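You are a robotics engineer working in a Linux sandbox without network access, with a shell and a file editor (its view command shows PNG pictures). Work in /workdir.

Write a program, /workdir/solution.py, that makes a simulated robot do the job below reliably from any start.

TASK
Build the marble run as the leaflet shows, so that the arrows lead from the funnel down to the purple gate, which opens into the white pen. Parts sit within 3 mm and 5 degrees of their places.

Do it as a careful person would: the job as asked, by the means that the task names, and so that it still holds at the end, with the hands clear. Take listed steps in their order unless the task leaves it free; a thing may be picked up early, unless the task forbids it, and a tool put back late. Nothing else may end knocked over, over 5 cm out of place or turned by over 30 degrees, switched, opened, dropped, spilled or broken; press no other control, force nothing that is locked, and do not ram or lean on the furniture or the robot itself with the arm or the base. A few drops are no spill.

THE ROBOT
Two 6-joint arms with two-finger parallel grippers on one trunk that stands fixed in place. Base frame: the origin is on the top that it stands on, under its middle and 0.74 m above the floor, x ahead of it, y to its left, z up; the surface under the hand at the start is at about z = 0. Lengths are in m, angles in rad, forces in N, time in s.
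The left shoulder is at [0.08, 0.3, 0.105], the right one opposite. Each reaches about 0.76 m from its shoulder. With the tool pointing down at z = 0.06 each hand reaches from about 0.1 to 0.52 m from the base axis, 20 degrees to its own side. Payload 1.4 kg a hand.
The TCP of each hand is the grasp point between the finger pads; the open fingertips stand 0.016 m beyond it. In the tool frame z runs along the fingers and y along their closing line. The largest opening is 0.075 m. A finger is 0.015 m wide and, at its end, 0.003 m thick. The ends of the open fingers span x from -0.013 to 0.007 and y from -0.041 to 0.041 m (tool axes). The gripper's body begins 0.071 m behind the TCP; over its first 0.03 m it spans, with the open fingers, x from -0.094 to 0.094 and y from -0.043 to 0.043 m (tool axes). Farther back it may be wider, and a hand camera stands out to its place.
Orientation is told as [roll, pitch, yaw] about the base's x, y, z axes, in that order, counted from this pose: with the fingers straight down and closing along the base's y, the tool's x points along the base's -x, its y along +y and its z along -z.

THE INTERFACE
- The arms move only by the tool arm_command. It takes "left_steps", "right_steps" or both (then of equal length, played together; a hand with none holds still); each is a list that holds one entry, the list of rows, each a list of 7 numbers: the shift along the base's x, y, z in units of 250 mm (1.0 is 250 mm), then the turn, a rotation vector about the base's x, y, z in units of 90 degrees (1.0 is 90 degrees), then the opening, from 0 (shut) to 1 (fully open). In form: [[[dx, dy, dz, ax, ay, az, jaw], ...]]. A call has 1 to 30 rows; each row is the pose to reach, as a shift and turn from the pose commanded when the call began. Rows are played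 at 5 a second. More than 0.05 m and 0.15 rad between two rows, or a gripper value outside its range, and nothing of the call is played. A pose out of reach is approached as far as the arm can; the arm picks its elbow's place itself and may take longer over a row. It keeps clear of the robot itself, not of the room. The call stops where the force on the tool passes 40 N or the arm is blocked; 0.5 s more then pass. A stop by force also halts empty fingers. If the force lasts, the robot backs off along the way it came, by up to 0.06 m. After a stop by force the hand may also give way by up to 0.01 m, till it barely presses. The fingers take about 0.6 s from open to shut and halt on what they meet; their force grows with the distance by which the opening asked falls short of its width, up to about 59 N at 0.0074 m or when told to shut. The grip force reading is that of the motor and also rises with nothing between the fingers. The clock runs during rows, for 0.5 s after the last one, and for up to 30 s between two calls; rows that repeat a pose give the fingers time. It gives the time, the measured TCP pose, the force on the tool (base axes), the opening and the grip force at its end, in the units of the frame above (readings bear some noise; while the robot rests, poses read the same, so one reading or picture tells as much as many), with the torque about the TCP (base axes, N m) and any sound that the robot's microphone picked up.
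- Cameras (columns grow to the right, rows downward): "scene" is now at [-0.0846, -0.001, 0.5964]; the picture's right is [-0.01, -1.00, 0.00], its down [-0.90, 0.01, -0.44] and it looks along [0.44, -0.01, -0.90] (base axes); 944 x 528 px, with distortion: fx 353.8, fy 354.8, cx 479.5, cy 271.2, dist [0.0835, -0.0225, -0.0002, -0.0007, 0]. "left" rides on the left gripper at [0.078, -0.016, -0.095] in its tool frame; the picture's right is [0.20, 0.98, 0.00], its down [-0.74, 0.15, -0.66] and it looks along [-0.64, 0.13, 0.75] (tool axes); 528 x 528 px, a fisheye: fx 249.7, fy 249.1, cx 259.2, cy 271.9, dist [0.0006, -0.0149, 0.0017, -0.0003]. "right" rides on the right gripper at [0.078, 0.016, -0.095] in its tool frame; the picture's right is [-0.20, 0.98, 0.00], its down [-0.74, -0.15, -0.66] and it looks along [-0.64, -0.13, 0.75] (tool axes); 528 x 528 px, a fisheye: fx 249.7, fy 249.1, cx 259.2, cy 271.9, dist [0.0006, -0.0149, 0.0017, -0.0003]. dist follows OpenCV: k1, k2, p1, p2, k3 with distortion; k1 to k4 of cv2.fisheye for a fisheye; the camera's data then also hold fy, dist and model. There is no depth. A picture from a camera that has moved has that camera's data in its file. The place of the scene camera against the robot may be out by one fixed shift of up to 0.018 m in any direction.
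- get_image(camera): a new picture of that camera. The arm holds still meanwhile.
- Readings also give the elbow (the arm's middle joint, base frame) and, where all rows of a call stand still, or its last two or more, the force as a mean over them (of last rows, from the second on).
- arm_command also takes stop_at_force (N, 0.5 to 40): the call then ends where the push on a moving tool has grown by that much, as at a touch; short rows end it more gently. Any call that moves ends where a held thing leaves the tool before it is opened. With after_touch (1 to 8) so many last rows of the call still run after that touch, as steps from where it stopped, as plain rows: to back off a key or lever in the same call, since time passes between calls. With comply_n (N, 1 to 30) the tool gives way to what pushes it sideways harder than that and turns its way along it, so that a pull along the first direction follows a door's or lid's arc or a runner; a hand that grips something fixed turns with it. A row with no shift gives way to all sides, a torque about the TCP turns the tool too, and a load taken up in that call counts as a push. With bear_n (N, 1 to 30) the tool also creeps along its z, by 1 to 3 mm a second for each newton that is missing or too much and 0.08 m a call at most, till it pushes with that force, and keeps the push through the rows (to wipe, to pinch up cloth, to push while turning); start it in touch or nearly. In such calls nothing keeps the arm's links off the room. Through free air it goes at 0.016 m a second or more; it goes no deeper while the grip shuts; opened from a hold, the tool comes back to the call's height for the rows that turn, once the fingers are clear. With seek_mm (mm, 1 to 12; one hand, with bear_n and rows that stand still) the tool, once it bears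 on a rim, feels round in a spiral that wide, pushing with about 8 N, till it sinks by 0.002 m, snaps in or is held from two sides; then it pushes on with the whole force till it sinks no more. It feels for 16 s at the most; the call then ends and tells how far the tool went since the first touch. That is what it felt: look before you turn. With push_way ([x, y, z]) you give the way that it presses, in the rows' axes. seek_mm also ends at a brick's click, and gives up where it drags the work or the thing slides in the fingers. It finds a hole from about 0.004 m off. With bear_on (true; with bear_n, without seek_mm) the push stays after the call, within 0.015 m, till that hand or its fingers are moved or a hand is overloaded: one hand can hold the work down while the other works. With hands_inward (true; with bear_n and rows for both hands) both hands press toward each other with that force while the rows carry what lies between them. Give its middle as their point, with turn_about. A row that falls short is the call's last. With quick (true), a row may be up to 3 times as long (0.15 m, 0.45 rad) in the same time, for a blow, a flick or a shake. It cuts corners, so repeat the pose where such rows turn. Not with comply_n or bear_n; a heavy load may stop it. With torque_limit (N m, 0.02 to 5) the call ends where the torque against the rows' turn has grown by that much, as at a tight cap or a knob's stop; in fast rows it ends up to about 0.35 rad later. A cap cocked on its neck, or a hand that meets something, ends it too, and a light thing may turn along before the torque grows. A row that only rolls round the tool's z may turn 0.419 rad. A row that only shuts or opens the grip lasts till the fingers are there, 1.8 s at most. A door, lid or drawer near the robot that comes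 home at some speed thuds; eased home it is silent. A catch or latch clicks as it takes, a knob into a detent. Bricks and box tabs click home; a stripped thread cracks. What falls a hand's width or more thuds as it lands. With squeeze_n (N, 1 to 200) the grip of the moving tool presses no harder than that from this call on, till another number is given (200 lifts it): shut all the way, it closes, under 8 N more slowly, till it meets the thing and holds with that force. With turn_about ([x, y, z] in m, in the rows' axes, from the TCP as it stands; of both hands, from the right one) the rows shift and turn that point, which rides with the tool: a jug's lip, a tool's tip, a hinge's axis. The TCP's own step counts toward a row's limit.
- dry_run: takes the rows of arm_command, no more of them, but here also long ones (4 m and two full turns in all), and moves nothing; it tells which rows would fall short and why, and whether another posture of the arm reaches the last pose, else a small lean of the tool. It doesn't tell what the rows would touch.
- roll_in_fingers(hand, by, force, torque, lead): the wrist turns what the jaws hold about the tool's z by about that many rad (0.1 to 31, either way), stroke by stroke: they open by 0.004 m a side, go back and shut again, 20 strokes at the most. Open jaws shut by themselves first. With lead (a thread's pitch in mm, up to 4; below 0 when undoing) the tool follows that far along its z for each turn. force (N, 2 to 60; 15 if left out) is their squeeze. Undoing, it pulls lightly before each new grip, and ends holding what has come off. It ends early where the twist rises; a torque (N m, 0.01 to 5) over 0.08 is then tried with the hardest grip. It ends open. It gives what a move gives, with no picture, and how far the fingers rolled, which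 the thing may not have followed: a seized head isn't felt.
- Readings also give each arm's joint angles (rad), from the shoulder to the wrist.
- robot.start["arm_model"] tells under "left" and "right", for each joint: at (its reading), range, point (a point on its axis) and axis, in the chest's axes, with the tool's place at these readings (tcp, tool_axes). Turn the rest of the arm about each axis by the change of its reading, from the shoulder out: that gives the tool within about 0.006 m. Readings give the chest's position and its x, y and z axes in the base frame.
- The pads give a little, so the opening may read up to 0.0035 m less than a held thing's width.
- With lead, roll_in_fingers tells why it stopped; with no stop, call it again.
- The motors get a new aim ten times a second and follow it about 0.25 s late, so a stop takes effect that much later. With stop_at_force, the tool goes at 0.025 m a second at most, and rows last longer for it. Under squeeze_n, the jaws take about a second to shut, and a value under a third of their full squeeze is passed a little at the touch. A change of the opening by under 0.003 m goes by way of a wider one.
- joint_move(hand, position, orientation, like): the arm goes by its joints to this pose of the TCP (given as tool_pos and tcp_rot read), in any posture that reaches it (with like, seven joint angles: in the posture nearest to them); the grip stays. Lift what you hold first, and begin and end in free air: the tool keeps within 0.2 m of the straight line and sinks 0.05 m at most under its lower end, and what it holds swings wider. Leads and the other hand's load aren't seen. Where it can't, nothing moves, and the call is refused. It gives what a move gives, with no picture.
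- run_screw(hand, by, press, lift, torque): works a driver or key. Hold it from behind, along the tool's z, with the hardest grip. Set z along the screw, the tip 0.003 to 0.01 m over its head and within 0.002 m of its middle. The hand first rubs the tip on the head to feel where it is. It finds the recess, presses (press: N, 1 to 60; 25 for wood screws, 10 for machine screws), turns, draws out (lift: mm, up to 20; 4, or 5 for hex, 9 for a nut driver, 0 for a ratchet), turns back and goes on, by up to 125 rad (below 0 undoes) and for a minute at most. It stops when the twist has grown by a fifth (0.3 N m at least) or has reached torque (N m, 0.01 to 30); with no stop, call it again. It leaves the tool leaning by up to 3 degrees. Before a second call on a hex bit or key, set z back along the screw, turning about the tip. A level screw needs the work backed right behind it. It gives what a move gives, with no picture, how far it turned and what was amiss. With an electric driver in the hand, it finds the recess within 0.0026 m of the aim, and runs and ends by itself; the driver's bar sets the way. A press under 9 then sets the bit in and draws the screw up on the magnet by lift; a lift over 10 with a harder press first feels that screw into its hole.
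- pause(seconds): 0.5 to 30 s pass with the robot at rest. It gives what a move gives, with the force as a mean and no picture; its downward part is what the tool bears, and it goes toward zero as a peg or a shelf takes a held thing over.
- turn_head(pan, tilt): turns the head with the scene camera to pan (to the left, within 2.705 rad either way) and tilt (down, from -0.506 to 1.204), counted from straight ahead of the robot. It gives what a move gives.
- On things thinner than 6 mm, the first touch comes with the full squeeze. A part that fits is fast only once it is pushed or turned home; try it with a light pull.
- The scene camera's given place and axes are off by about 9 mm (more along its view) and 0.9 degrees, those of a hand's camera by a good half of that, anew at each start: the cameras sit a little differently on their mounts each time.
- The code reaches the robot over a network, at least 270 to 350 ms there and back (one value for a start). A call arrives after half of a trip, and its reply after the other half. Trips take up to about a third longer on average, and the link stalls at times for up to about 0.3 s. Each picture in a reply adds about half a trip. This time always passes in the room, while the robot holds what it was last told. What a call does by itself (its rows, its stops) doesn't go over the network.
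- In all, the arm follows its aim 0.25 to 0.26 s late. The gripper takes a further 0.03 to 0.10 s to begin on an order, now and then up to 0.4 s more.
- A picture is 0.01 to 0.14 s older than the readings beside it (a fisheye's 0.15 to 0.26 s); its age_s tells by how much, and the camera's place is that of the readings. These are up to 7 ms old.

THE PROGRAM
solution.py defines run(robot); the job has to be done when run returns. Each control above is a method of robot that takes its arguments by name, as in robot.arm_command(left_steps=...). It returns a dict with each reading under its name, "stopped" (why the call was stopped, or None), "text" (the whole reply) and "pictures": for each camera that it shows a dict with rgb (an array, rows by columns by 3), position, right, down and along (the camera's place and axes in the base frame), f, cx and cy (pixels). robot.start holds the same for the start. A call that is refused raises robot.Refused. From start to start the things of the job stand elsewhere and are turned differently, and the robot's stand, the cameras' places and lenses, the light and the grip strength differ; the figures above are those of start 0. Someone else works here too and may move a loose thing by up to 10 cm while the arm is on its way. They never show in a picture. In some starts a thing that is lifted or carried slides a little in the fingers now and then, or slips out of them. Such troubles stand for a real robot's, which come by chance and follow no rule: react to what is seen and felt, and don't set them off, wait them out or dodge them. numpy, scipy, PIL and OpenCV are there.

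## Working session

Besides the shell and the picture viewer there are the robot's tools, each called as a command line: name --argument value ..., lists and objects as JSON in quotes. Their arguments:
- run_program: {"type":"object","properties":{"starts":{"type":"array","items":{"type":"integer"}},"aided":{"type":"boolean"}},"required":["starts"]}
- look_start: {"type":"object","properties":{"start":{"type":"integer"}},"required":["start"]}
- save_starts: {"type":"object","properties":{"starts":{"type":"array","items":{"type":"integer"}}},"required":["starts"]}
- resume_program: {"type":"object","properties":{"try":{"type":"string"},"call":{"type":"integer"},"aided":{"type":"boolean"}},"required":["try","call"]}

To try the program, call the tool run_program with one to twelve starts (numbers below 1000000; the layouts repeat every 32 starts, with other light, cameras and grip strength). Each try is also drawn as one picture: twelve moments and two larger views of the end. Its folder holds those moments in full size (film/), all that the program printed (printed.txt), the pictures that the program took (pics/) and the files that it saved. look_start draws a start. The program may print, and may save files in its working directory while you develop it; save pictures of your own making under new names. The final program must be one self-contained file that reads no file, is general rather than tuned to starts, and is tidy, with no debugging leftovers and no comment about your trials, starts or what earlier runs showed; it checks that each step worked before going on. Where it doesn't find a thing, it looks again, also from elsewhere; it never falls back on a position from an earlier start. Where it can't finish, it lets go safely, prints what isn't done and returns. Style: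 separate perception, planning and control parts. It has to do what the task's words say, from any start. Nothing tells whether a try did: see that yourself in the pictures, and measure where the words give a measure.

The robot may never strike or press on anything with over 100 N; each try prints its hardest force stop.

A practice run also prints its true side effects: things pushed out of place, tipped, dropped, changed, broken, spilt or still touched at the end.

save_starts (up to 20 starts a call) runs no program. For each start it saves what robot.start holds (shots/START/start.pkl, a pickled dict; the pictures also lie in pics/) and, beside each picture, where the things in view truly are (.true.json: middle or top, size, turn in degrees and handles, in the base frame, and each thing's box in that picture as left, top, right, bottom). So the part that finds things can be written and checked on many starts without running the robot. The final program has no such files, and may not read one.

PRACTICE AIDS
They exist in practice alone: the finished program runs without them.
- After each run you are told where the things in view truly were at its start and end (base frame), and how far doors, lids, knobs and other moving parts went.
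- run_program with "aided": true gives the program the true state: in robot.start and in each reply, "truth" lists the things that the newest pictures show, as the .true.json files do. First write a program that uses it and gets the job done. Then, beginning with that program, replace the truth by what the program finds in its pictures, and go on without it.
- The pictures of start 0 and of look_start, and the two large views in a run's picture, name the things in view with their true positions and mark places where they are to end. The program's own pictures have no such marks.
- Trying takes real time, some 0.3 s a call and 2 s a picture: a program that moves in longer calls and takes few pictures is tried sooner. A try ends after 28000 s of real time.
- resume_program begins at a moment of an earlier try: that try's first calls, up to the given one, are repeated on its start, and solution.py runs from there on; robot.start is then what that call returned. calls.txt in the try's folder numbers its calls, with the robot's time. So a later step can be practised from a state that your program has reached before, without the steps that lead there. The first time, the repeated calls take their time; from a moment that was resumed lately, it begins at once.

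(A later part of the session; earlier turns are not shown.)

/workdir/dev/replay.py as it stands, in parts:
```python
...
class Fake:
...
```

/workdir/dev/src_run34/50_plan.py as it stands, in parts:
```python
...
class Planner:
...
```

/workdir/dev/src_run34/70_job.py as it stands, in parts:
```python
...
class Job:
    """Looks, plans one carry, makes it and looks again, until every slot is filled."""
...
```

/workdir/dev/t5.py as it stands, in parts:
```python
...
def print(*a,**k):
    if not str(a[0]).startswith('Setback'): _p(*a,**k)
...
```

```bash
cd /workdir/dev; cat t5.py; cat replay.py | head -60
```

```text
"""t5.py RUN lo hi: timeline of arm moves, looks and setbacks"""
from replay import *
if os.environ.get("X"): exec(open("/workdir/dev/"+os.environ["X"]).read())
import builtins
run,lo,hi=sys.argv[1],int(sys.argv[2]),int(sys.argv[3]);D='-d' in sys.argv
r=Fake(run);job=Job(r);w=job.world;play=Arm._play
def who(): 
    f=[];k=2
    while len(f)<2:
        n=sys._getframe(k).f_code.co_name;k+=1
        if n not in('follow','straight','reach','look','p2','fit2','travel'): f.append(n)
        if n=='run': break
    return '/'.join(f)
def p2(self,aims):
    try: play(self,aims)
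    finally:
        if r.i>=lo and r.i<=hi and '-l' not in sys.argv:
            h=self.hand;o=self.readings
            print(r.i,h.name[0],who(),len(aims),'P',h.pose[:3,3]/MM,'F',np.round(o[h.name+'_force']),'q',h.joints.round(2).tolist() if '-q' in sys.argv else '','w%.1f'%(h.width/MM),o['stopped'] or '',[l[:200] for l in o['text'].split('\n') if any(x in l for x in('sound','heard','reach','meet','thud'))] or '')
    if r.i>hi: raise End
Arm._play=p2
fit=World.fit
def fit2(self,s):
    if r.i>hi: raise End
    fit(self,s)
    if r.i>=lo:
        cam=[k for k,v in w.cameras.items() if v is s.camera][0]
        if cam!='scene':
            near=sorted([t for t in s.shown if s.shown[t]>0],key=lambda t:length(t.pose[:3,3]-s.camera.parent.pose[:3,3]))[:2]
            e={t:(d,y) for t,d,y in errors(w,r.truth,near)}
            print(r.i,'  look',who(),' '.join(f"{t.kind.name[:3]}:{s.support[t]:.2f}/{s.shown[t]}"+(f"{e[t][0]}{e[t][1]:.0f}" if t in e else '') for t in near))
        else: print(r.i,'  scene',len(w.things),' '.join(f"{t.kind.name[:3]}:{s.support[t]:.2f}/{s.shown[t]}" for t in s.shown if s.support[t]<.5 and s.shown[t]>5))
        if D: cv2.imwrite(f'/workdir/v/r{r.i}.jpg',draw(w,s,2))
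    return s
World.fit=fit2
nm=Planner.next_move
def nm2(self,slots):
    m=nm(self,slots)
    if r.i>=lo and m: print(r.i,'MOVE',m.hand.name,m.thing.kind.name,m.thing.pose[:3,3]/MM,'->',m.slot or (None if m.goal is None else m.goal[:3,3]/MM),'tilt %.0f cost %.1f'%(np.arctan2(m.grasp[2,0],m.grasp[2,2])/DEG,m.cost))
    return m
Planner.next_move=nm2
si=Setback.__init__
def si2(self,*a): si(self,*a);builtins.print(r.i,'SETBACK',*a)
Setback.__init__=si2
_p=print
def print(*a,**k):
    if not str(a[0]).startswith('Setback'): _p(*a,**k)
np.set_printoptions(precision=1)
try: job.run()
except End as e: print('end',e)
"""replay.py RUN [first last] [-d]: runs the current code on a try's recorded replies."""
from lib import *
class End(BaseException): pass
def load(run):
    a=str(run).split('_');d=glob.glob(f'/workdir/runs/{int(a[0]):03d}_'+('start'+a[1] if a[1:] else '*'))[0];f=open(d+'/log.pkl','rb');L=[]
    while True:
        try: L.append(pickle.load(f))
        except Exception: break
    return d,L
class Fake:
    class Refused(Exception): pass
    def __init__(s,run):
        s.d,s.L=load(run);s.i=0;s.files=sorted((f for f in glob.glob(s.d+'/pics/*.png') if '/000_' not in f),key=lambda f:int(f.split('/')[-1].split('_')[0]))
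        s.start=s.L[0][2];s.truth=s.start.get('truth')
        for c,p in s.start['pictures'].items(): p['rgb']=cv2.imread(f'{s.d}/pics/000_{c}.png')[...,::-1]
    def __getattr__(s,name):
        def call(**k):
            s.i+=1
            if s.i>=len(s.L): raise End('log ends')
            n,kk,o=s.L[s.i]
            if n!=name or k.get('camera')!=kk.get('camera'): raise End(f'diverges at {s.i}: {name} vs {n}')
            if 'refused' in o: raise s.Refused(o['refused'])
            if n=='get_image': o=dict(o);o['pictures']={k['camera']:dict(o['pictures'][k['camera']],rgb=cv2.imread(s.files.pop(0))[...,::-1])}
            s.truth=o.get('truth',s.truth);s.out=o
            return o
        return call
def errors(w,truth,things):
    out=[]
    for t in things:
        c=[x for x in truth or [] if NAMES.get(x['name']) is t.kind]
        if not c or t.kind is LEAFLET: continue
        mid=carry(t.pose,t.kind.shape.middle[None])[0];x=min(c,key=lambda x:length(mid-x['centre']));d=(mid-x['centre'])/MM
        if length(d)<40: out.append((t,d,wrap(yaw_of(t.pose)-x['yaw']*DEG)/DEG))
    return out
if __name__=='__main__':
    a=[x for x in sys.argv[1:] if x[0]!='-'];r=Fake(a[0]);lo,hi=(int(a[1]),int(a[2])) if len(a)>2 else (0,9999);job=Job(r);w=job.world
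    fit=World.fit
    def fit2(self,sight):
        if r.i>hi: raise End('done')
        t0=time.time();fit(self,sight)
        if r.i>=lo:
            cam=[k for k,v in w.cameras.items() if v is sight.camera][0];who=sys._getframe(2).f_code.co_name
            E=errors(w,r.truth,[t for t in w.things if sight.shown.get(t,0)>12])
            near=sorted([t for t in sight.shown if sight.shown[t]>12],key=lambda t:length(t.pose[:3,3]-(sight.camera.parent.pose if cam!='scene' else sight.camera.pose)[:3,3]))
            e={t:(d,y) for t,d,y in E}
            txt=' '.join(f"{t.kind.name[:3]}:{sight.support[t]:.2f}"+(f"{e[t][0].round(1)}"+(f"{e[t][1]:.0f}" if not t.kind.round else '') if t in e else '') for t in near[:2 if cam!='scene' else 0])
            weak=' '.join(f"{t.kind.name[:3]}:{sight.support[t]:.2f}" for t in near[2 if cam!='scene' else 0:] if sight.support[t]<.55)
            print(r.i,cam[0],who[:9],txt,'| n',len(near),'err',np.mean([d for _,d,_ in E],0).round(1) if E else '',('weak '+weak) if weak else '')
            if '-d' in sys.argv: cv2.imwrite(f'/workdir/v/r{r.i}.jpg',draw(w,sight,2))
        return sight
    World.fit=fit2
    jh=World.judge_heading
    def jh2(self,s,t):
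        m=jh(self,s,t)
        if r.i>=lo: print('   heading',t.kind.name,round(m),t.heading_known,(t.doubt[5]/DEG).round(1))
        return m
    World.judge_heading=jh2
    try: job.run()
    except End as e: print(e)
    except Setback as e: print('Setback',r.i,e)
```

```bash
cd /workdir/dev; timeout 500 python3 t5.py 35_423 30 125 -d 2>&1 | cut -c1-170
```

```text
30   look fit_held/check_load gat:0.68/181 boa:0.36/389
30   look fit_held/check_load gat:0.68/181 boa:0.36/389
31 r lower_on/seat 11 P [310.7 -36.1  73. ] F [ 1.  3. 13.] q  w42.8  
32 r relax/lower_on 2 P [310.6 -36.6  74.5] F [-0.  0.  3.] q  w42.8  
33   look lower_on/seat gat:0.65/178 boa:0.35/385
34 r lower_on/seat 2 P [310.9 -35.5  79.8] F [-1. -2. -1.] q  w42.8  
35 r lower_on/seat 3 P [309.7 -35.   74.2] F [-1. -2.  2.] q  w42.8  
36   look fit_held/check_load gat:0.65/180 boa:0.35/382
36   look fit_held/check_load gat:0.65/180 boa:0.35/382
37 r lower_on/seat 2 P [310.2 -35.3  74.2] F [0. 0. 4.] q  w42.8  
38   look fit_held/check_load gat:0.64/179 boa:0.36/388
38   look fit_held/check_load gat:0.64/179 boa:0.36/388
39 r lower_on/seat 2 P [310.5 -35.   74.5] F [1. 0. 3.] q  w42.8  
40   look fit_held/check_load gat:0.66/181 boa:0.35/389
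40   look fit_held/check_load gat:0.66/181 boa:0.35/389
41 r lower_on/seat 11 P [310.7 -36.1  73.4] F [ 1.  3. 12.] q  w42.8  
42 r relax/lower_on 2 P [310.6 -36.5  75.3] F [0. 1. 1.] q  w42.8  
43   look lower_on/seat gat:0.63/177 boa:0.31/389
44 r lower_on/seat 2 P [310.  -36.6  78.7] F [-3. -3. -2.] q  w42.8  
45 r lower_on/seat 3 P [308.7 -36.1  72.8] F [-2. -2.  0.] q  w42.8  
46   look fit_held/check_load gat:0.63/183 boa:0.34/385
46   look fit_held/check_load gat:0.63/183 boa:0.34/385
47 r lower_on/seat 10 P [307.5 -35.4  64.1] F [0. 2. 8.] q  w42.8  
48 r relax/lower_on 2 P [307.5 -35.1  64.5] F [0. 2. 2.] q  w42.8  
49   look lower_on/seat gat:0.62/179 boa:0.33/346
50 r lower_on/seat 4 P [307.8 -34.2  79. ] F [-1. -2. -1.] q  w42.8  
51 r lower_on/seat 3 P [308.7 -34.6  72.4] F [0. 2. 3.] q  w42.8  
52   look fit_held/check_load gat:0.64/181 boa:0.35/375
52   look fit_held/check_load gat:0.64/181 boa:0.35/375
53 r lower_on/seat 10 P [307.6 -35.3  63.5] F [-2. -0.  6.] q  w42.8  
54 r relax/lower_on 2 P [307.2 -35.4  64.5] F [ 1.  0. -1.] q  w42.8  
55   look lower_on/seat gat:0.61/178 boa:0.33/345
56 r lower_on/seat 4 P [307.1 -34.5  78.6] F [-1. -2. -2.] q  w42.8  
57 r lower_on/seat 3 P [308.7 -34.4  72.7] F [3. 3. 2.] q  w42.8  
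58   look fit_held/check_load gat:0.62/182 boa:0.31/378
58   look fit_held/check_load gat:0.62/182 boa:0.31/378
59 r lower_on/seat 11 P [307.5 -35.6  62.9] F [1. 3. 9.] q  w42.8  
60 r relax/lower_on 2 P [307.4 -35.4  63.6] F [ 1. -0.  2.] q  w42.8  
61   look lower_on/seat gat:0.59/178 boa:0.34/343
62 r lower_on/seat 4 P [307.2 -34.5  78.7] F [-2. -2. -2.] q  w42.8  
63 r lower_on/seat 3 P [308.3 -35.2  72.2] F [-1.  0.  2.] q  w42.8  
64   look fit_held/check_load gat:0.67/180 boa:0.34/379
64   look fit_held/check_load gat:0.67/180 boa:0.34/379
65 r lower_on/seat 11 P [307.4 -35.6  63.3] F [1. 4. 9.] q  w42.8  
66 r relax/lower_on 2 P [307.5 -35.3  63.8] F [-2. -2.  0.] q  w42.8  
67   look lower_on/seat gat:0.60/179 boa:0.33/342
68 r lower_on/seat 4 P [307.5 -34.1  79.3] F [ 0. -1. -2.] q  w42.8  
68 SETBACK the gate would not go on to its spigot
Setback: the gate would not go on to its spigot.
71 r bring/put_down 16 P [ 480.5 -341.    86.4] F [-5.  0. -2.] q  w42.8  
72   look fit_held/check_load gat:0.86/179 blu:0.96/342
73 r put_down/unload 5 P [ 479.1 -343.    33.7] F [-1.  1.  0.] q  w42.8  
74 r put_down/unload 2 P [ 479.3 -343.7   34.8] F [ 0.  0. -1.] q  w42.8  
75 r put_down/unload 4 P [ 481.5 -343.6   32.2] F [4. 0. 5.] q  w42.8  
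76 r relax/let_go 2 P [ 481.2 -343.7   32.4] F [ 1. -2.  0.] q  w42.8  
77 r set_opening/back_off 1 P [ 481.2 -343.7   32.5] F [ 1.  0. -0.] q  w73.6  
78 r back_off/let_go 6 P [ 479.  -343.2   89.7] F [-7. -1. -2.] q  w73.6  
79   look put_down/unload gat:0.96/179 blu:0.96/337
80 r park/park_both 20 P [ 323.4 -304.7  558.7] F [-1.  0. -0.] q  w73.6  
83   scene 17 
83 MOVE right tube [ 287.2 -442.1   -0. ] -> tube on B in storey 1 tilt 10 cost 0.6
84 r take/perform 20 P [ 279.6 -437.6   87.7] F [0. 1. 1.] q  w73.6  
85   look take/perform tub:0.99/166 tub:0.95/88
86 r take/perform 2 P [ 277.6 -438.    86.9] F [-0.  0.  0.] q  w73.6  
87 r grip/take 5 P [ 286.6 -443.4   28.7] F [-1. -0.  1.] q  w73.6  
88 r set_opening/grip 1 P [ 286.5 -443.4   28.6] F [ 0. -1.  4.] q  w42.5  
89 r take/perform 5 P [ 284.5 -441.7   80.6] F [ 0. -0. -3.] q  w42.5  
90   look fit_held/check_load tub:0.89/171 tub:0.85/66
91 r bring/seat 20 P [434.9 -87.7  82. ] F [-4. -3. -3.] q  w42.5  
92   look fit_held/check_load tub:0.85/151 boa:0.63/350
93 r lower_on/seat 3 P [434.8 -86.9  63.4] F [5. 2. 1.] q  w42.5  
94   look fit_held/check_load tub:0.84/155 boa:0.89/281
95 r lower_on/seat 3 P [434.2 -86.9  62.2] F [ 4.  2. -1.] q  w42.5  
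96   look fit_held/check_load tub:0.87/154 boa:0.89/325
97 r lower_on/seat 2 P [435.  -86.7  63.4] F [ 0.  2. -0.] q  w42.5  
98   look fit_held/check_load tub:0.88/153 boa:0.90/338
99 r lower_on/seat 8 P [433.8 -86.9  47.5] F [1. 1. 2.] q  w42.5  
100 r lower_on/seat 4 P [433.5 -86.3  47.1] F [3. 0. 7.] q  w42.5  
101 r relax/lower_on 2 P [433.4 -86.4  47.7] F [1. 1. 2.] q  w42.5  
102   look lower_on/seat tub:0.88/171 boa:0.93/311
103 r relax/let_go 2 P [433.7 -87.2  48.2] F [-1. -2. -1.] q  w42.5  
104 r set_opening/back_off 1 P [433.7 -87.1  48.3] F [-2. -1. -0.] q  w73.6  
105 r back_off/let_go 6 P [425.5 -93.  105.3] F [-2. -1. -2.] q  w73.6  
106   look check_seat/seat tub:0.96/168 boa:0.91/290
107 r park/park_both 21 P [ 328.6 -303.5  557.3] F [1. 2. 5.] q  w73.6  
108   scene 17 
108 MOVE left tube [390.2 382.   -0. ] -> tube on A in storey 1 tilt 10 cost 0.6
109   scene 17 
109 MOVE left tube [390.2 382.   -0. ] -> tube on A in storey 1 tilt 10 cost 0.6
110 l take/perform 19 P [381.6 377.2  88.2] F [-0. -0.  1.] q  w75.1  
111   look take/perform tub:0.99/160 red:0.94/278
112 l take/perform 2 P [384.2 376.6  84.8] F [-3.  1. -0.] q  w75.1  
113 l take/perform 2 P [385.7 377.   87.5] F [ 0.  0. -1.] q  w75.1  
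114   look take/perform tub:0.99/166 red:0.93/274
115 l grip/take 6 P [395.5 380.2  28.9] F [ 0. -0.  1.] q  w75.1  
116 l set_opening/grip 1 P [396.1 380.8  28.5] F [ 2. -0.  2.] q  w42.5  
117 l take/perform 5 P [394.9 380.9  79.7] F [ 0. -0. -2.] q  w42.5  
118   look fit_held/check_load tub:0.91/172 red:0.94/218
119 l bring/seat 19 P [420.7  44.7  68.5] F [-2.  1. -1.] q  w42.5  
120   look fit_held/check_load tub:0.88/160 boa:0.50/178
121 l lower_on/seat 2 P [420.   45.   66.5] F [ 1. -1. -1.] q  w42.5  
122   look fit_held/check_load tub:0.87/156 boa:0.58/184
123 l lower_on/seat 8 P [421.1  45.1  53.8] F [ 3. -2.  0.] q  w42.5  
124 l lower_on/seat 4 P [420.7  44.9  48.7] F [-1.  1.  6.] q  w42.5  
125 l relax/lower_on 2 P [420.9  44.9  49.3] F [ 2. -1.  2.] q  w42.5  
end 
```

```bash
cd /workdir/dev; timeout 500 python3 t5.py 35_423 0 31 -d 2>&1 | cut -c1-170; cat tile.py; ls /workdir/v/r[12]?.jpg
```

```text
2 l unfold/attempt 11 P [310.1 297.9 594.5] F [ 1. -1.  2.] q  w75.1  
3 l unfold/attempt 2 P [321.1 300.2 588.8] F [-1. -0. -2.] q  w75.1  
5 r unfold/attempt 11 P [ 273.1 -436.1  591.8] F [-1. -1. -3.] q  w75.0  
6 r unfold/attempt 9 P [ 312.4 -302.   590.9] F [ 1. -0.  3.] q  w75.0  
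8   scene 1 
8   scene 17 
9 r look_at/inspect 21 P [ 214.6 -391.6   85.1] F [ 1. -0.  1.] q  w75.0  
10   look look_at/inspect gat:0.84/144 tub:0.91/29
10   look inspect/find_heading gat:0.91/149 tub:0.97/29
11 r park/park_both 20 P [ 336.9 -293.7  562.4] F [-1.  0. -4.] q  w75.0  
12   scene 17 
12 MOVE right gate [ 194.4 -392.6   -0. ] -> gate on C in storey 1 tilt 0 cost 0.4
13 r take/perform 23 P [ 192.5 -394.2   93. ] F [ 2. -2.  2.] q  w75.0  
14   look take/perform gat:0.93/177 tub:0.97/155
15 r take/perform 2 P [ 190.4 -390.4   87.3] F [ 0.  1. -1.] q  w75.0  
16 r take/perform 2 P [ 192.8 -392.8   90.6] F [-1.  1. -2.] q  w75.0  
17   look take/perform gat:0.93/177 tub:0.99/154
18 r grip/take 6 P [ 192.  -393.2   31.9] F [-1. -0.  1.] q  w75.0  
19 r set_opening/grip 1 P [ 191.8 -393.    31.6] F [-1. -1.  2.] q  w42.8  
20 r take/perform 5 P [ 190.7 -391.3   84.8] F [ 1. -0. -2.] q  w42.8  
21   look fit_held/check_load gat:0.89/181 tub:0.99/159
23 r bring/seat 33 P [310.4 -36.1  85. ] F [-2. -2. -1.] q  w42.8  
24   look fit_held/check_load gat:0.73/177 boa:0.42/372
24   look fit_held/check_load gat:0.73/177 boa:0.42/372
25 r lower_on/seat 6 P [310.3 -34.9  75.3] F [ 0. -0.  5.] q  w42.8  
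26   look fit_held/check_load gat:0.66/179 boa:0.36/386
26   look fit_held/check_load gat:0.66/179 boa:0.36/386
27 r lower_on/seat 3 P [310.5 -35.9  75.1] F [0. 1. 2.] q  w42.8  
28   look fit_held/check_load gat:0.66/180 boa:0.36/387
28   look fit_held/check_load gat:0.66/180 boa:0.36/387
29 r lower_on/seat 3 P [310.7 -35.8  74.8] F [0. 1. 1.] q  w42.8  
30   look fit_held/check_load gat:0.68/181 boa:0.36/389
30   look fit_held/check_load gat:0.68/181 boa:0.36/389
31 r lower_on/seat 11 P [310.7 -36.1  73. ] F [ 1.  3. 13.] q  w42.8  
end 
import sys,cv2,numpy as np
# tile.py size cols n...
size,cols=int(sys.argv[1]),int(sys.argv[2]);ims=[]
for n in sys.argv[3:]:
    c=n.endswith('c');n=n.rstrip('c');im=cv2.imread(n if '/' in n else f'/workdir/v/r{n}.jpg');h,w=im.shape[:2]
    if '/pics/' in n and h==w: im=im[::-1,::-1]
    if c: im=im[h//5:h*4//5,w//5:w*4//5]
    im=cv2.resize(im,(size,size*h//w),interpolation=cv2.INTER_AREA if size<im.shape[1] else cv2.INTER_CUBIC);cv2.putText(im,n.split('/')[-1],(4,18),0,.6,(0,255,255),2);ims.append(im)
H=max(i.shape[0] for i in ims);ims=[np.pad(i,((0,H-i.shape[0]),(0,0),(0,0))) for i in ims]
while len(ims)%cols: ims.append(ims[0]*0)
cv2.imwrite('/workdir/v/a.jpg',np.vstack([np.hstack(ims[i:i+cols]) for i in range(0,len(ims),cols)]))
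/workdir/v/r10.jpg
/workdir/v/r11.jpg
/workdir/v/r12.jpg
/workdir/v/r13.jpg
/workdir/v/r14.jpg
/workdir/v/r15.jpg
/workdir/v/r16.jpg
/workdir/v/r17.jpg
/workdir/v/r18.jpg
/workdir/v/r19.jpg
/workdir/v/r20.jpg
/workdir/v/r21.jpg
/workdir/v/r22.jpg
/workdir/v/r23.jpg
/workdir/v/r24.jpg
/workdir/v/r25.jpg
/workdir/v/r26.jpg
/workdir/v/r27.jpg
/workdir/v/r28.jpg
/workdir/v/r29.jpg
```

```bash
cd /workdir/dev; cat src/50_plan.py | sed -n 1,235p; python3 tile.py 700 2 24 33
```

```text
# ======================================================================================
# Planning
# ======================================================================================

TILTS = np.arange(-50, 61, 10) * DEG  # about the closing line; positive lowers the camera
FLAT_TILTS = np.r_[70:181:10, -170:-59:10] * DEG  # for parts that lie, and for far slots high up
AROUND = np.arange(24) * 15 * DEG


def grasp_pose(yaw, tilt, height, along=0.0):
    """A hand pose in a thing's axes, with the pads' middle on the thing's middle line."""
    return upright(along, 0, height, yaw) @ frame(axis_turn(1, -np.asarray(tilt))) @ frame(place=(0, 0, PAD))


def tip_depth(tilt):
    """How far the fingertips' lower corner lies under the pads' middle."""
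    return 9.8 * MM * np.cos(tilt) + 6.2 * MM * abs(np.sin(tilt))


@dataclass(frozen=True)
class Way:
    """How a hand comes to a part and leaves it."""
    spare: float        # opening beyond the part's width
    back: float         # straight run along the hand's axis
    table_lift: float   # straight rise of the part over the table
    tower_lift: float   # and over its slot
    cost: float

    def opening(self, width):
        return min(width + self.spare, FULL_OPENING)

    def entry(self, hold):
        return hold @ frame(place=(0, 0, self.back))

    def lift(self, on_tower):
        return (self.tower_lift if on_tower else self.table_lift) * UP


WAYS = (Way(30 * MM, 60 * MM, 55 * MM, 34 * MM, 0.0), Way(30 * MM, 28 * MM, 15 * MM, 19 * MM, 1.5),
        Way(14 * MM, 28 * MM, 15 * MM, 19 * MM, 3.0))


@dataclass
class Grasps:
    """Ways to hold a kind of part. Those in one row differ only by a turn that the part does not show."""
    poses: np.ndarray
    widths: np.ndarray
    costs: np.ndarray
    makeshift: np.ndarray  # at the very top: from any side, but less good for pressing the part home

    @classmethod
    def of(cls, kind):
        if kind.round:
            firm = [(AROUND, 0, 0)]
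        elif len(kind.sockets) == 2:
            firm = [([yaw], along * MM, abs(along) / 30) for yaw in (0, np.pi) for along in (0, -18, 18)]
        else:
            firm = [([(yaw + aside) * DEG], 0, 0.7 * (yaw == 0) + (aside / 45) ** 2)
                    for yaw in (0, 180) for aside in (-40, -20, 0, 20, 40)]
        rows = [(grasp_pose(np.array(yaws), tilt, kind.grip_height, along), kind.grip_width, cost, False, tilt)
                for yaws, along, cost in firm for tilt in (*TILTS, 45 * DEG, *FLAT_TILTS)]
        rows += [(grasp_pose(yaws, tilt, kind.top_grip_floor + tip_depth(tilt), along),
                  kind.top_grip_width, 3.0, True, tilt)
                 for yaws in ([AROUND] if kind.round else AROUND[:, None]) for along in kind.sockets
                 for tilt in (*TILTS, *FLAT_TILTS[:3])]
        part = Room([(kind.blocks, np.eye(4))])
        rows = [row for row in rows if cls.fits(part, row[0][0], row[1])]
        poses, widths, costs, makeshift, tilts = map(np.array, zip(*rows))
        return cls(poses, widths, costs + 1.5 * (tilts - 15 * DEG) ** 2, makeshift)

    @staticmethod
    def fits(part, pose, width):
        """Whether a hand at that pose touches the part with nothing but its pads, even if it is a little off."""
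        fingers = finger_balls(width)
        balls = np.r_[HAND_BALLS, [NOMINAL_CAMERA_BALL], fingers[fingers[:, 0] > 50 * MM]]
        skin = np.concatenate([carry(pose, finger.points[::2] + [0, side * (width / 2 + MM), 0])
                               for side, finger in FINGERS.items()])
        skin = np.concatenate([skin + error * np.cross(pose[:3, 1], UP) - 1.5 * MM * UP for error in (-5 * MM, 5 * MM)])
        return part.gaps(carry(pose, balls[:, :3]), balls[:, 3]).min() > 5 * MM and part.gaps(skin).min() > -MM / 2

    def __getitem__(self, rows):
        return Grasps(*(column[rows] for column in vars(self).values()))


@dataclass
class Move:
    """One carry: a hand takes a thing with a grasp and sets it down at goal, in a slot or on the table.

    With no goal, any free place on the table will do.
    """
    hand: Hand
    thing: Thing
    grasp: np.ndarray
    width: float
    goal: np.ndarray
    slot: Slot
    cost: float


def by_cost(move):
    return move.cost


def cheapest(moves):
    return min((move for move in moves if np.isfinite(move.cost)), key=by_cost, default=None)


class Planner:
    RELAY_COST = 3.0      # of setting a part down and taking it anew
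    MAKESHIFT_COST = 7.0  # of seating a part with a makeshift grasp
    PERCH_COST = 12.0     # of using the tower to set a part down in passing
    STILL_FALLEN_COST = 9.0  # of a carry after which a part still lies
    SHUT_IN_COST = 6.0    # a part that will cost more to take is moved while that is easy
    LEEWAY = 0.8          # the share of the reserves that a plan may use up if there is no other
    LYING_LEANS = np.array([90, 112, 135]) * DEG
    PATH_MARGINS = (28 * MM, 16 * MM, 8 * MM)
    LEVERS = np.array([0.45, 0.45, 0.35, 0.25, 0.2, 0.12])  # travel of the hand per rad of each joint

    def __init__(self, world):
        self.world = world
        self.grasps = {kind: Grasps.of(kind) for kind in PARTS.values()}
        self.keep_out = {name: Room([([block], np.eye(4)) for block in keep_out(SIDE[name])]) for name in HANDS}
        self.failures = []  # hand and pose of grasps that did not work
        self.outlooks = {}  # part: where it was, and what it will cost to take it there when its last slot is due

    def room(self, hand, *but, storeys=0):
        """What a hand must keep clear of, with the other arm parked, and with so many storeys taken as built."""
        room = Room([(thing.kind.blocks, thing.pose) for thing in self.world.things
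                     if thing not in but and not isinstance(thing.parent, Hand)]
                    + [(slot.kind.blocks, self.world.place_of(slot))
                       for slot in self.world.slots if slot.storey < storeys])
        for block in ROBOT_BLOCKS:
            room.add([block])
        for other in self.world.hands.values():
            if other is not hand:
                room.add([(x, y, 0, 0, r, z - r, z + r) for x, y, z, r in other.balls(PARKED, FULL_OPENING) / MM])
                room.add([(80, 300 * SIDE[other.name], 0, 0, 45, 60, 250)])
        return room

    def clearance(self, hand, joints, opening, room, load=None, table_allowance=0.0):
        """The least gap to the room, the table, the walls at its sides, the upper arm and the keep-out.

        Fingertips that are clear of the table count as farther from it by table_allowance.
        """
        balls = hand.balls(joints, opening, load)
        centres, radii = balls[..., :3], balls[..., 3]
        (right, left), heights = self.world.table_y, centres[..., 2] - radii
        gaps = np.minimum.reduce([room.gaps(centres, radii), centres[..., 1] - radii - right,
                                  left + 0.15 - centres[..., 1] - radii,
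                                  heights + table_allowance * (radii < 6 * MM) * (heights > MM)])
        shoulder, elbow = (hand.links(joints)[..., joint, None, :3, 3] for joint in (1, 2))
        reach, way = centres[..., len(ARM_BALLS):, :] - shoulder, elbow - shoulder
        share = np.clip((reach * way).sum(-1) / (way * way).sum(-1), 0, 1)
        own = length(reach - share[..., None] * way) - radii[..., len(ARM_BALLS):] - UPPER_ARM_RADIUS
        fingers = finger_balls(opening)
        barred = self.keep_out[hand.name].gaps(carry(hand.read_pose(joints), fingers[:, :3]), fingers[:, 3])
        return np.minimum.reduce([gaps.min(-1), own.min(-1), barred.min(-1) + 2 * MM])

    @staticmethod
    def posture_cost(joints, leeway=0.0):
        """Grows near the joints' limits, at full stretch and with a wrist bent aside; inf beyond."""
        margin = np.minimum(joints - JOINT_LOW, JOINT_HIGH - joints).min(-1)
        elbow, aside, roll = joints[..., 2], joints[..., 4], joints[..., 5]
        cost = (2.5 * ramp(margin, 0.25, 0.05) ** 2 + 3 * ramp(elbow, -0.6, -1.15) ** 2
                + 0.8 * aside ** 2 + 0.08 * roll ** 2)
        within = ((margin > 0.06 - 0.04 * leeway) & (elbow > -1.15 - 0.08 * leeway)
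                  & (np.abs(aside) < 1.1 + 0.1 * leeway))
        return np.where(within, cost, np.inf)

    def _rate_way(self, hand, holds, width, way, on_tower, room, leeway):
        entries = way.entry(holds)
        joints = hand.solve(np.stack([holds, (holds + entries) / 2, entries, shifted(holds, way.lift(on_tower))]))
        costs = self.posture_cost(joints, leeway).max(0) + way.cost
        usable = np.isfinite(costs)
        if usable.any():
            gaps = self.clearance(hand, joints[:, usable], way.opening(width), room, table_allowance=13 * MM).min(0)
            costs[usable] += np.where(gaps > (2 - 2.5 * leeway) * MM, 5 * ramp(gaps, 18 * MM, 2 * MM) ** 2, np.inf)
        return costs

    def rate(self, hand, holds, width, on_tower, room, leeway=0.0):
        """The cost of each hand pose as a place to take or leave a part, and the best of the WAYS there.

        Plans keep some reserve to the limits; a leeway of 1 gives it up.
        """
        costs, ways = np.full(holds.shape[:-2], np.inf), np.zeros(holds.shape[:-2], int)
        least = np.where(lean_of(holds) < 85 * DEG, self.posture_cost(hand.solve(holds), leeway), np.inf)
        for index, way in enumerate(WAYS):
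            worth = least + way.cost < costs
            if worth.any():
                trial = self._rate_way(hand, holds[worth], width, way, on_tower, room, leeway)
                ways[worth] = np.where(trial < costs[worth], index, ways[worth])
                costs[worth] = np.minimum(trial, costs[worth])
        for failed in (pose for failed_hand, pose in self.failures if failed_hand is hand):
            alike = ramp(np.abs(holds[..., :3, :3] - failed[:3, :3]).max((-1, -2)), 1.0, 0.0)
            costs += (length(holds[..., :3, 3] - failed[:3, 3]) < 25 * MM) * (0.7 + 2.0 * alike)
        return costs, ways

    def best_hold(self, hand, thing, holds, width, on_tower):
        """Of some hand poses at a part, the best with its way, or None; the first is preferred."""
        costs, ways = self.rate(hand, holds, width, on_tower, self.room(hand, thing), leeway=1.0)
        best = (costs + 0.4 * (np.arange(len(costs)) > 0)).argmin()
        return (holds[best], WAYS[ways[best]]) if np.isfinite(costs[best]) else None

    def _stations(self, thing, grasps, poses, leeway, room_of=None, storeys=0):
        """Costs (part's poses, hands, rows, columns) of holding a part with these grasps at these poses."""
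        costs = np.full((len(poses), len(HANDS), *grasps.poses.shape[:2]), np.inf)
        on_tower = poses[:, 2, 3] > FIRST_FOOT / 2
        for side, hand in enumerate(self.world.hands.values()):
            room = self.room(hand, *(room_of or [thing]), storeys=storeys)
            for width, high in itertools.product(set(grasps.widths), set(on_tower)):
                rows, places = np.flatnonzero(grasps.widths == width), np.flatnonzero(on_tower == high)
                for batch in np.array_split(places, 1 + len(places) * len(rows) * costs.shape[3] // 6000):
                    holds = poses[batch, None, None] @ grasps.poses[rows]
                    costs[batch[:, None], side, rows] = self.rate(hand, holds, width, high, room, leeway)[0]
        return costs + grasps.costs[:, None] / 2

    def _free_spots(self, thing, count):
        """Poses on the table, clear of everything else, where a part may be set down in passing."""
        kind, (right, left), random = thing.kind, self.world.table_y, np.random.default_rng(len(self.failures))
        x, y, turn = np.array(list(itertools.product(
            np.arange(0.12, 0.5, 0.04), np.arange(max(right + 0.12, -0.6), min(left - 0.12, 0.6), 0.04),
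            [0] if kind.round else AROUND[::2]))).T
        spots = upright(x, y, 0, random.choice(AROUND, len(x)) if kind.round else turn)
        skin = kind.shape.points[::len(kind.shape.points) // 40]
        gaps = self.room(self.world.hands["left"], thing).gaps(carry(spots, skin)).min(1)
        costs = 2 * ramp(gaps, 45 * MM, 15 * MM)
        order = np.argsort(costs + 2.5 * np.abs(y) + random.uniform(0, 1, len(spots)))
        order = order[gaps[order] > 15 * MM][:count]
        return spots[order], costs[order]

    def _move(self, thing, grasps, take, leave, goals, slots, further):
        """The best carry, from the costs of taking, of leaving at each goal and of what follows there."""
        total = take.min(-1) + leave.min(-1) + further[:, None, None]
        goal, side, row = np.unravel_index(total.argmin(), total.shape)
        grasp = grasps.poses[row, take[side, row].argmin()]
```

View /workdir/v/a.jpg

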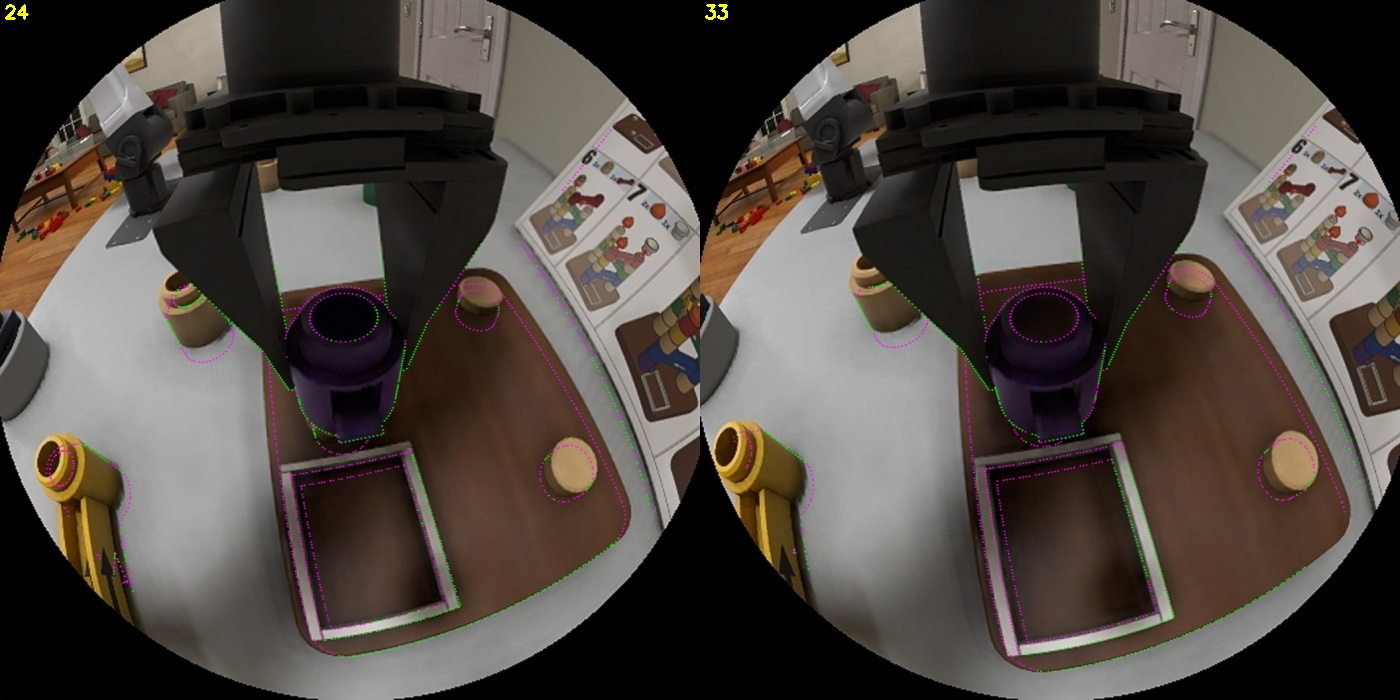

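```bash
cd /workdir/dev; sed -n '/def vantage/,$p' src/50_plan.py; cat src/60_control.py | sed -n '/^class Arms/,$p'; grep -n "PARKED" src/25_arm.py
```

```text
    def vantage(self, hand, point, distance, margin, shunned):
        """Joints from which the hand's camera sees a point, if possible not from the shunned places; or None."""
        yaw, tilt, back, aside = np.array(list(itertools.product(
            AROUND, np.arange(-40, 61, 10) * DEG, distance * np.array([1, 1.4, 2, 3]), (0, -1, 1)))).T
        standoff = upright(-0.15 * back, aside * (0.07 + 0.4 * back), back)
        poses = frame(place=point) @ grasp_pose(yaw, tilt, 0.0) @ standoff
        joints = hand.solve(poses)
        costs = self.posture_cost(joints) + back / distance + (tilt + 10 * DEG) ** 2 + 1.5 * np.abs(aside)
        usable = np.isfinite(costs)
        gaps = self.clearance(hand, joints[usable], FULL_OPENING, self.room(hand))
        costs[usable] += np.where(gaps > margin, 0, np.inf)
        sides = unit((poses @ hand.camera.local)[:, :3, 3] - point)
        for eye in shunned:
            costs += 4 * ramp(length(sides - unit(eye - point)), 0.8, 0.0)
        return joints[costs.argmin()] if np.isfinite(costs.min()) else None

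    def route(self, hand, goal, opening, load=None):
        """Rows of joints that lead the arm to goal clear of everything; or None."""
        room = self.room(hand, load)
        ends = np.array([hand.joints, goal])
        end_gaps, end_places = self.clearance(hand, ends, opening, room, load), hand.links(ends)[:, -1, :3, 3]

        def leg(start, end):
            joints = np.linspace(start, end, 2 + int(np.abs(end - start) @ self.LEVERS / 0.008))
            from_ends = length(hand.links(joints)[:, -1, None, :3, 3] - end_places)
            return joints, self.clearance(hand, joints, opening, room, load), (end_gaps + 0.15 * from_ends).min(1)

        nodes = self._waypoints(hand, ends)
        nodes = np.r_[ends, nodes[self.clearance(hand, nodes, opening, room, load) > np.minimum(end_gaps.min(), 0.02)]]
        legs = {}
        for margin in self.PATH_MARGINS:
            lengths = length((nodes[:, None] - nodes) * self.LEVERS) + 0.05
            for _ in range(700):
                previous = dijkstra(lengths, indices=1, return_predecessors=True)[1]
                if previous[0] < 0:
                    break
                path = [0]
                while path[-1] != 1:
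                    path.append(previous[path[-1]])
                for pair in zip(path, path[1:]):
                    if pair not in legs:
                        legs[pair] = leg(*nodes[list(pair)])
                    _, gaps, at_hand = legs[pair]
                    if (gaps < np.minimum(margin, at_hand) - 3 * MM).any():
                        lengths[pair] = lengths[pair[::-1]] = 0
                        break
                else:
                    return np.concatenate([self._paced(hand, *legs[pair][:2]) for pair in zip(path, path[1:])])
        return None

    def _waypoints(self, hand, ends):
        """Postures above the two ends, beside them, between them and scattered about."""
        poses = hand.links(ends)[:, -1]
        raised = [hand.solve(shifted(poses, height * UP)) for height in (0.04, 0.09, 0.16)]
        raised += [hand.solve(poses @ frame(place=(0, 0, back))) for back in (0.05, 0.11)]
        raised += [ends + share * (PARKED - ends) * [0, 1, 1, 1, 1, 0] for share in (0.15, 0.3, 0.55, 1.0)]
        random = np.random.default_rng(0)
        between = ends[0] + random.uniform(0, 1, (50, 1)) * (ends[1] - ends[0])
        between += random.uniform(0, 0.7, (50, 1)) * (PARKED - between) * [0, 1, 1, 1, 1, 0]
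        between += random.normal(0, 0.15, (50, 6))
        swung = [postures + [swing, 0, 0, 0, 0, 0]
                 for postures in (ends, raised[0], raised[-1]) for swing in (-0.5, -0.2, 0.2, 0.5)]
        nodes = np.concatenate(raised + swung + [np.mean(raised, 1), between, [PARKED]])
        return nodes[np.minimum(nodes - JOINT_LOW, JOINT_HIGH - nodes).min(1) > 0.03]

    def _paced(self, hand, joints, gaps):
        """Thins a leg out to rows: short ones near things and at its ends, where the lagging arm cuts corners."""
        poses = hand.links(joints)[:, -1]
        travel = length(np.diff(carry(poses, MM * np.array([[0, 0, 0], [-90, 0, 90], [90, 0, 90]])), axis=0)).max(1)
        turn = Rotation.from_matrix(poses[1:, :3, :3] @ np.swapaxes(poses[:-1, :3, :3], 1, 2)).magnitude()
        done = np.cumsum(travel)
        stride = np.minimum(0.010 + 0.6 * np.maximum(gaps[1:], 0), 0.016 + 0.7 * np.minimum(done, done[-1] - done))
        time = np.r_[0, np.cumsum(np.maximum(travel / np.minimum(stride, 0.044), turn / 0.13) + 1e-9)]
        shares = np.interp(np.linspace(0, time[-1], 2 + int(time[-1]))[1:], time, np.linspace(0, 1, len(joints)))
        return joints[0] + shares[:, None] * (joints[-1] - joints[0])


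class Arms(dict):
    """Both arms, by their hands; moves them through free air."""

    def __init__(self, robot, planner):
        super().__init__((hand, Arm(robot, hand)) for hand in planner.world.hands.values())
        self.planner = planner

    def travel(self, hand, joints, load=None):
        path = self.planner.route(hand, joints, max(hand.width, self[hand].opening), load)
        if path is None:
            raise Setback(f"no free way for the {hand.name} arm")
        self[hand].follow(path)

    def park(self, hand, swing=0.0):
        parked = PARKED + [swing, 0, 0, 0, 0, 0]
        if np.abs(hand.joints - parked).max() > 0.05:
            self.travel(hand, parked)
        self[hand].get_in_step()

    def park_both(self):
        """Parks the arm that is out of its place first."""
        for hand in sorted(self, key=lambda hand: -np.abs(hand.joints - PARKED).max()):
            self.park(hand)

    def unfold(self):
        """Raises both arms from their start, out of the scene camera's view."""
        for hand, arm in self.items():
            arm.get_in_step()
            for goal in (np.r_[hand.joints[0], PARKED[1:]], PARKED):
                arm.follow(np.linspace(hand.joints, goal, 2 + int(np.abs(goal - hand.joints).max() / 0.08))[1:])


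15:PARKED = np.array([0.0, -0.35, -0.65, -0.75, 0.0, 0.0])
```

```bash
cd /workdir/dev; cat > t_cal.py <<'EOF'
from replay import *
run=sys.argv[1];r=Fake(run);job=Job(r);w=job.world
va,ro=Planner.vantage,Planner.route
def va2(self,hand,*a):
    j=va(self,hand,*a);print(r.i,'vantage',hand.name,a[0],a[2],None if j is None else j);return j
def ro2(self,hand,*a,**k):
    p=ro(self,hand,*a,**k);print(r.i,'route',hand.name,None if p is None else len(p),hand.joints)
    if r.i>int(sys.argv[2]): raise End
    return p
Planner.vantage,Planner.route=va2,ro2
try: job.run()
except End: pass
EOF
python3 t_cal.py 35_423 9;  python3 t_cal.py 35_192 18
```

```text
8 vantage right [ 0.32 -0.29  0.  ] 0.045 None
8 vantage right [ 0.39 -0.04  0.  ] 0.045 None
8 vantage right [ 0.4  -0.29  0.  ] 0.045 None
8 vantage right [ 0.19 -0.14  0.  ] 0.045 None
8 vantage right [ 0.21 -0.39  0.02] 0.015 [-0.53 -0.01  0.47 -0.29 -0.    0.01]
8 route right 20 [ 0.01 -0.36 -0.64 -0.75 -0.03  0.01]
10 route right 19 [-0.53 -0.01  0.47 -0.29 -0.01  0.02]
8 vantage right [ 0.32 -0.29 -0.  ] 0.045 None
8 vantage right [0.4  0.01 0.  ] 0.045 None
8 vantage right [ 0.42 -0.27  0.  ] 0.045 None
8 vantage right [ 0.22 -0.31  0.  ] 0.045 None
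8 vantage right [ 0.1  -0.07  0.02] 0.015 [ 1.32  0.2   0.24 -0.27  0.05 -0.28]
8 route right 23 [ 0.01 -0.35 -0.63 -0.76 -0.   -0.  ]
10 vantage right [ 0.1  -0.07  0.02] 0.015 [ 1.37 -0.15  0.52 -0.44  0.21  1.31]
10 route right 14 [ 1.33  0.2   0.23 -0.27  0.05 -0.28]
12 vantage right [ 0.1  -0.07  0.02] 0.015 [ 1.96 -0.6   0.88 -0.61 -0.59 -1.  ]
12 route right 25 [ 1.38 -0.15  0.52 -0.43  0.2   1.3 ]
14 route right 29 [ 1.95 -0.61  0.87 -0.61 -0.6  -1.01]
16 vantage left [ 0.29  0.19 -0.  ] 0.045 None
16 vantage left [0.4  0.01 0.  ] 0.045 [-1.23  1.   -0.96 -0.11  0.7  -1.68]
16 route left 27 [-0.   -0.34 -0.65 -0.75  0.01 -0.  ]
18 vantage left [ 0.36  0.33 -0.  ] 0.045 None
18 vantage left [0.25 0.07 0.  ] 0.045 None
18 route left 27 [-1.23  1.02 -1.01 -0.08  0.69 -1.67]
20 route right 23 [ 0.02 -0.34 -0.65 -0.74 -0.02  0.  ]
```

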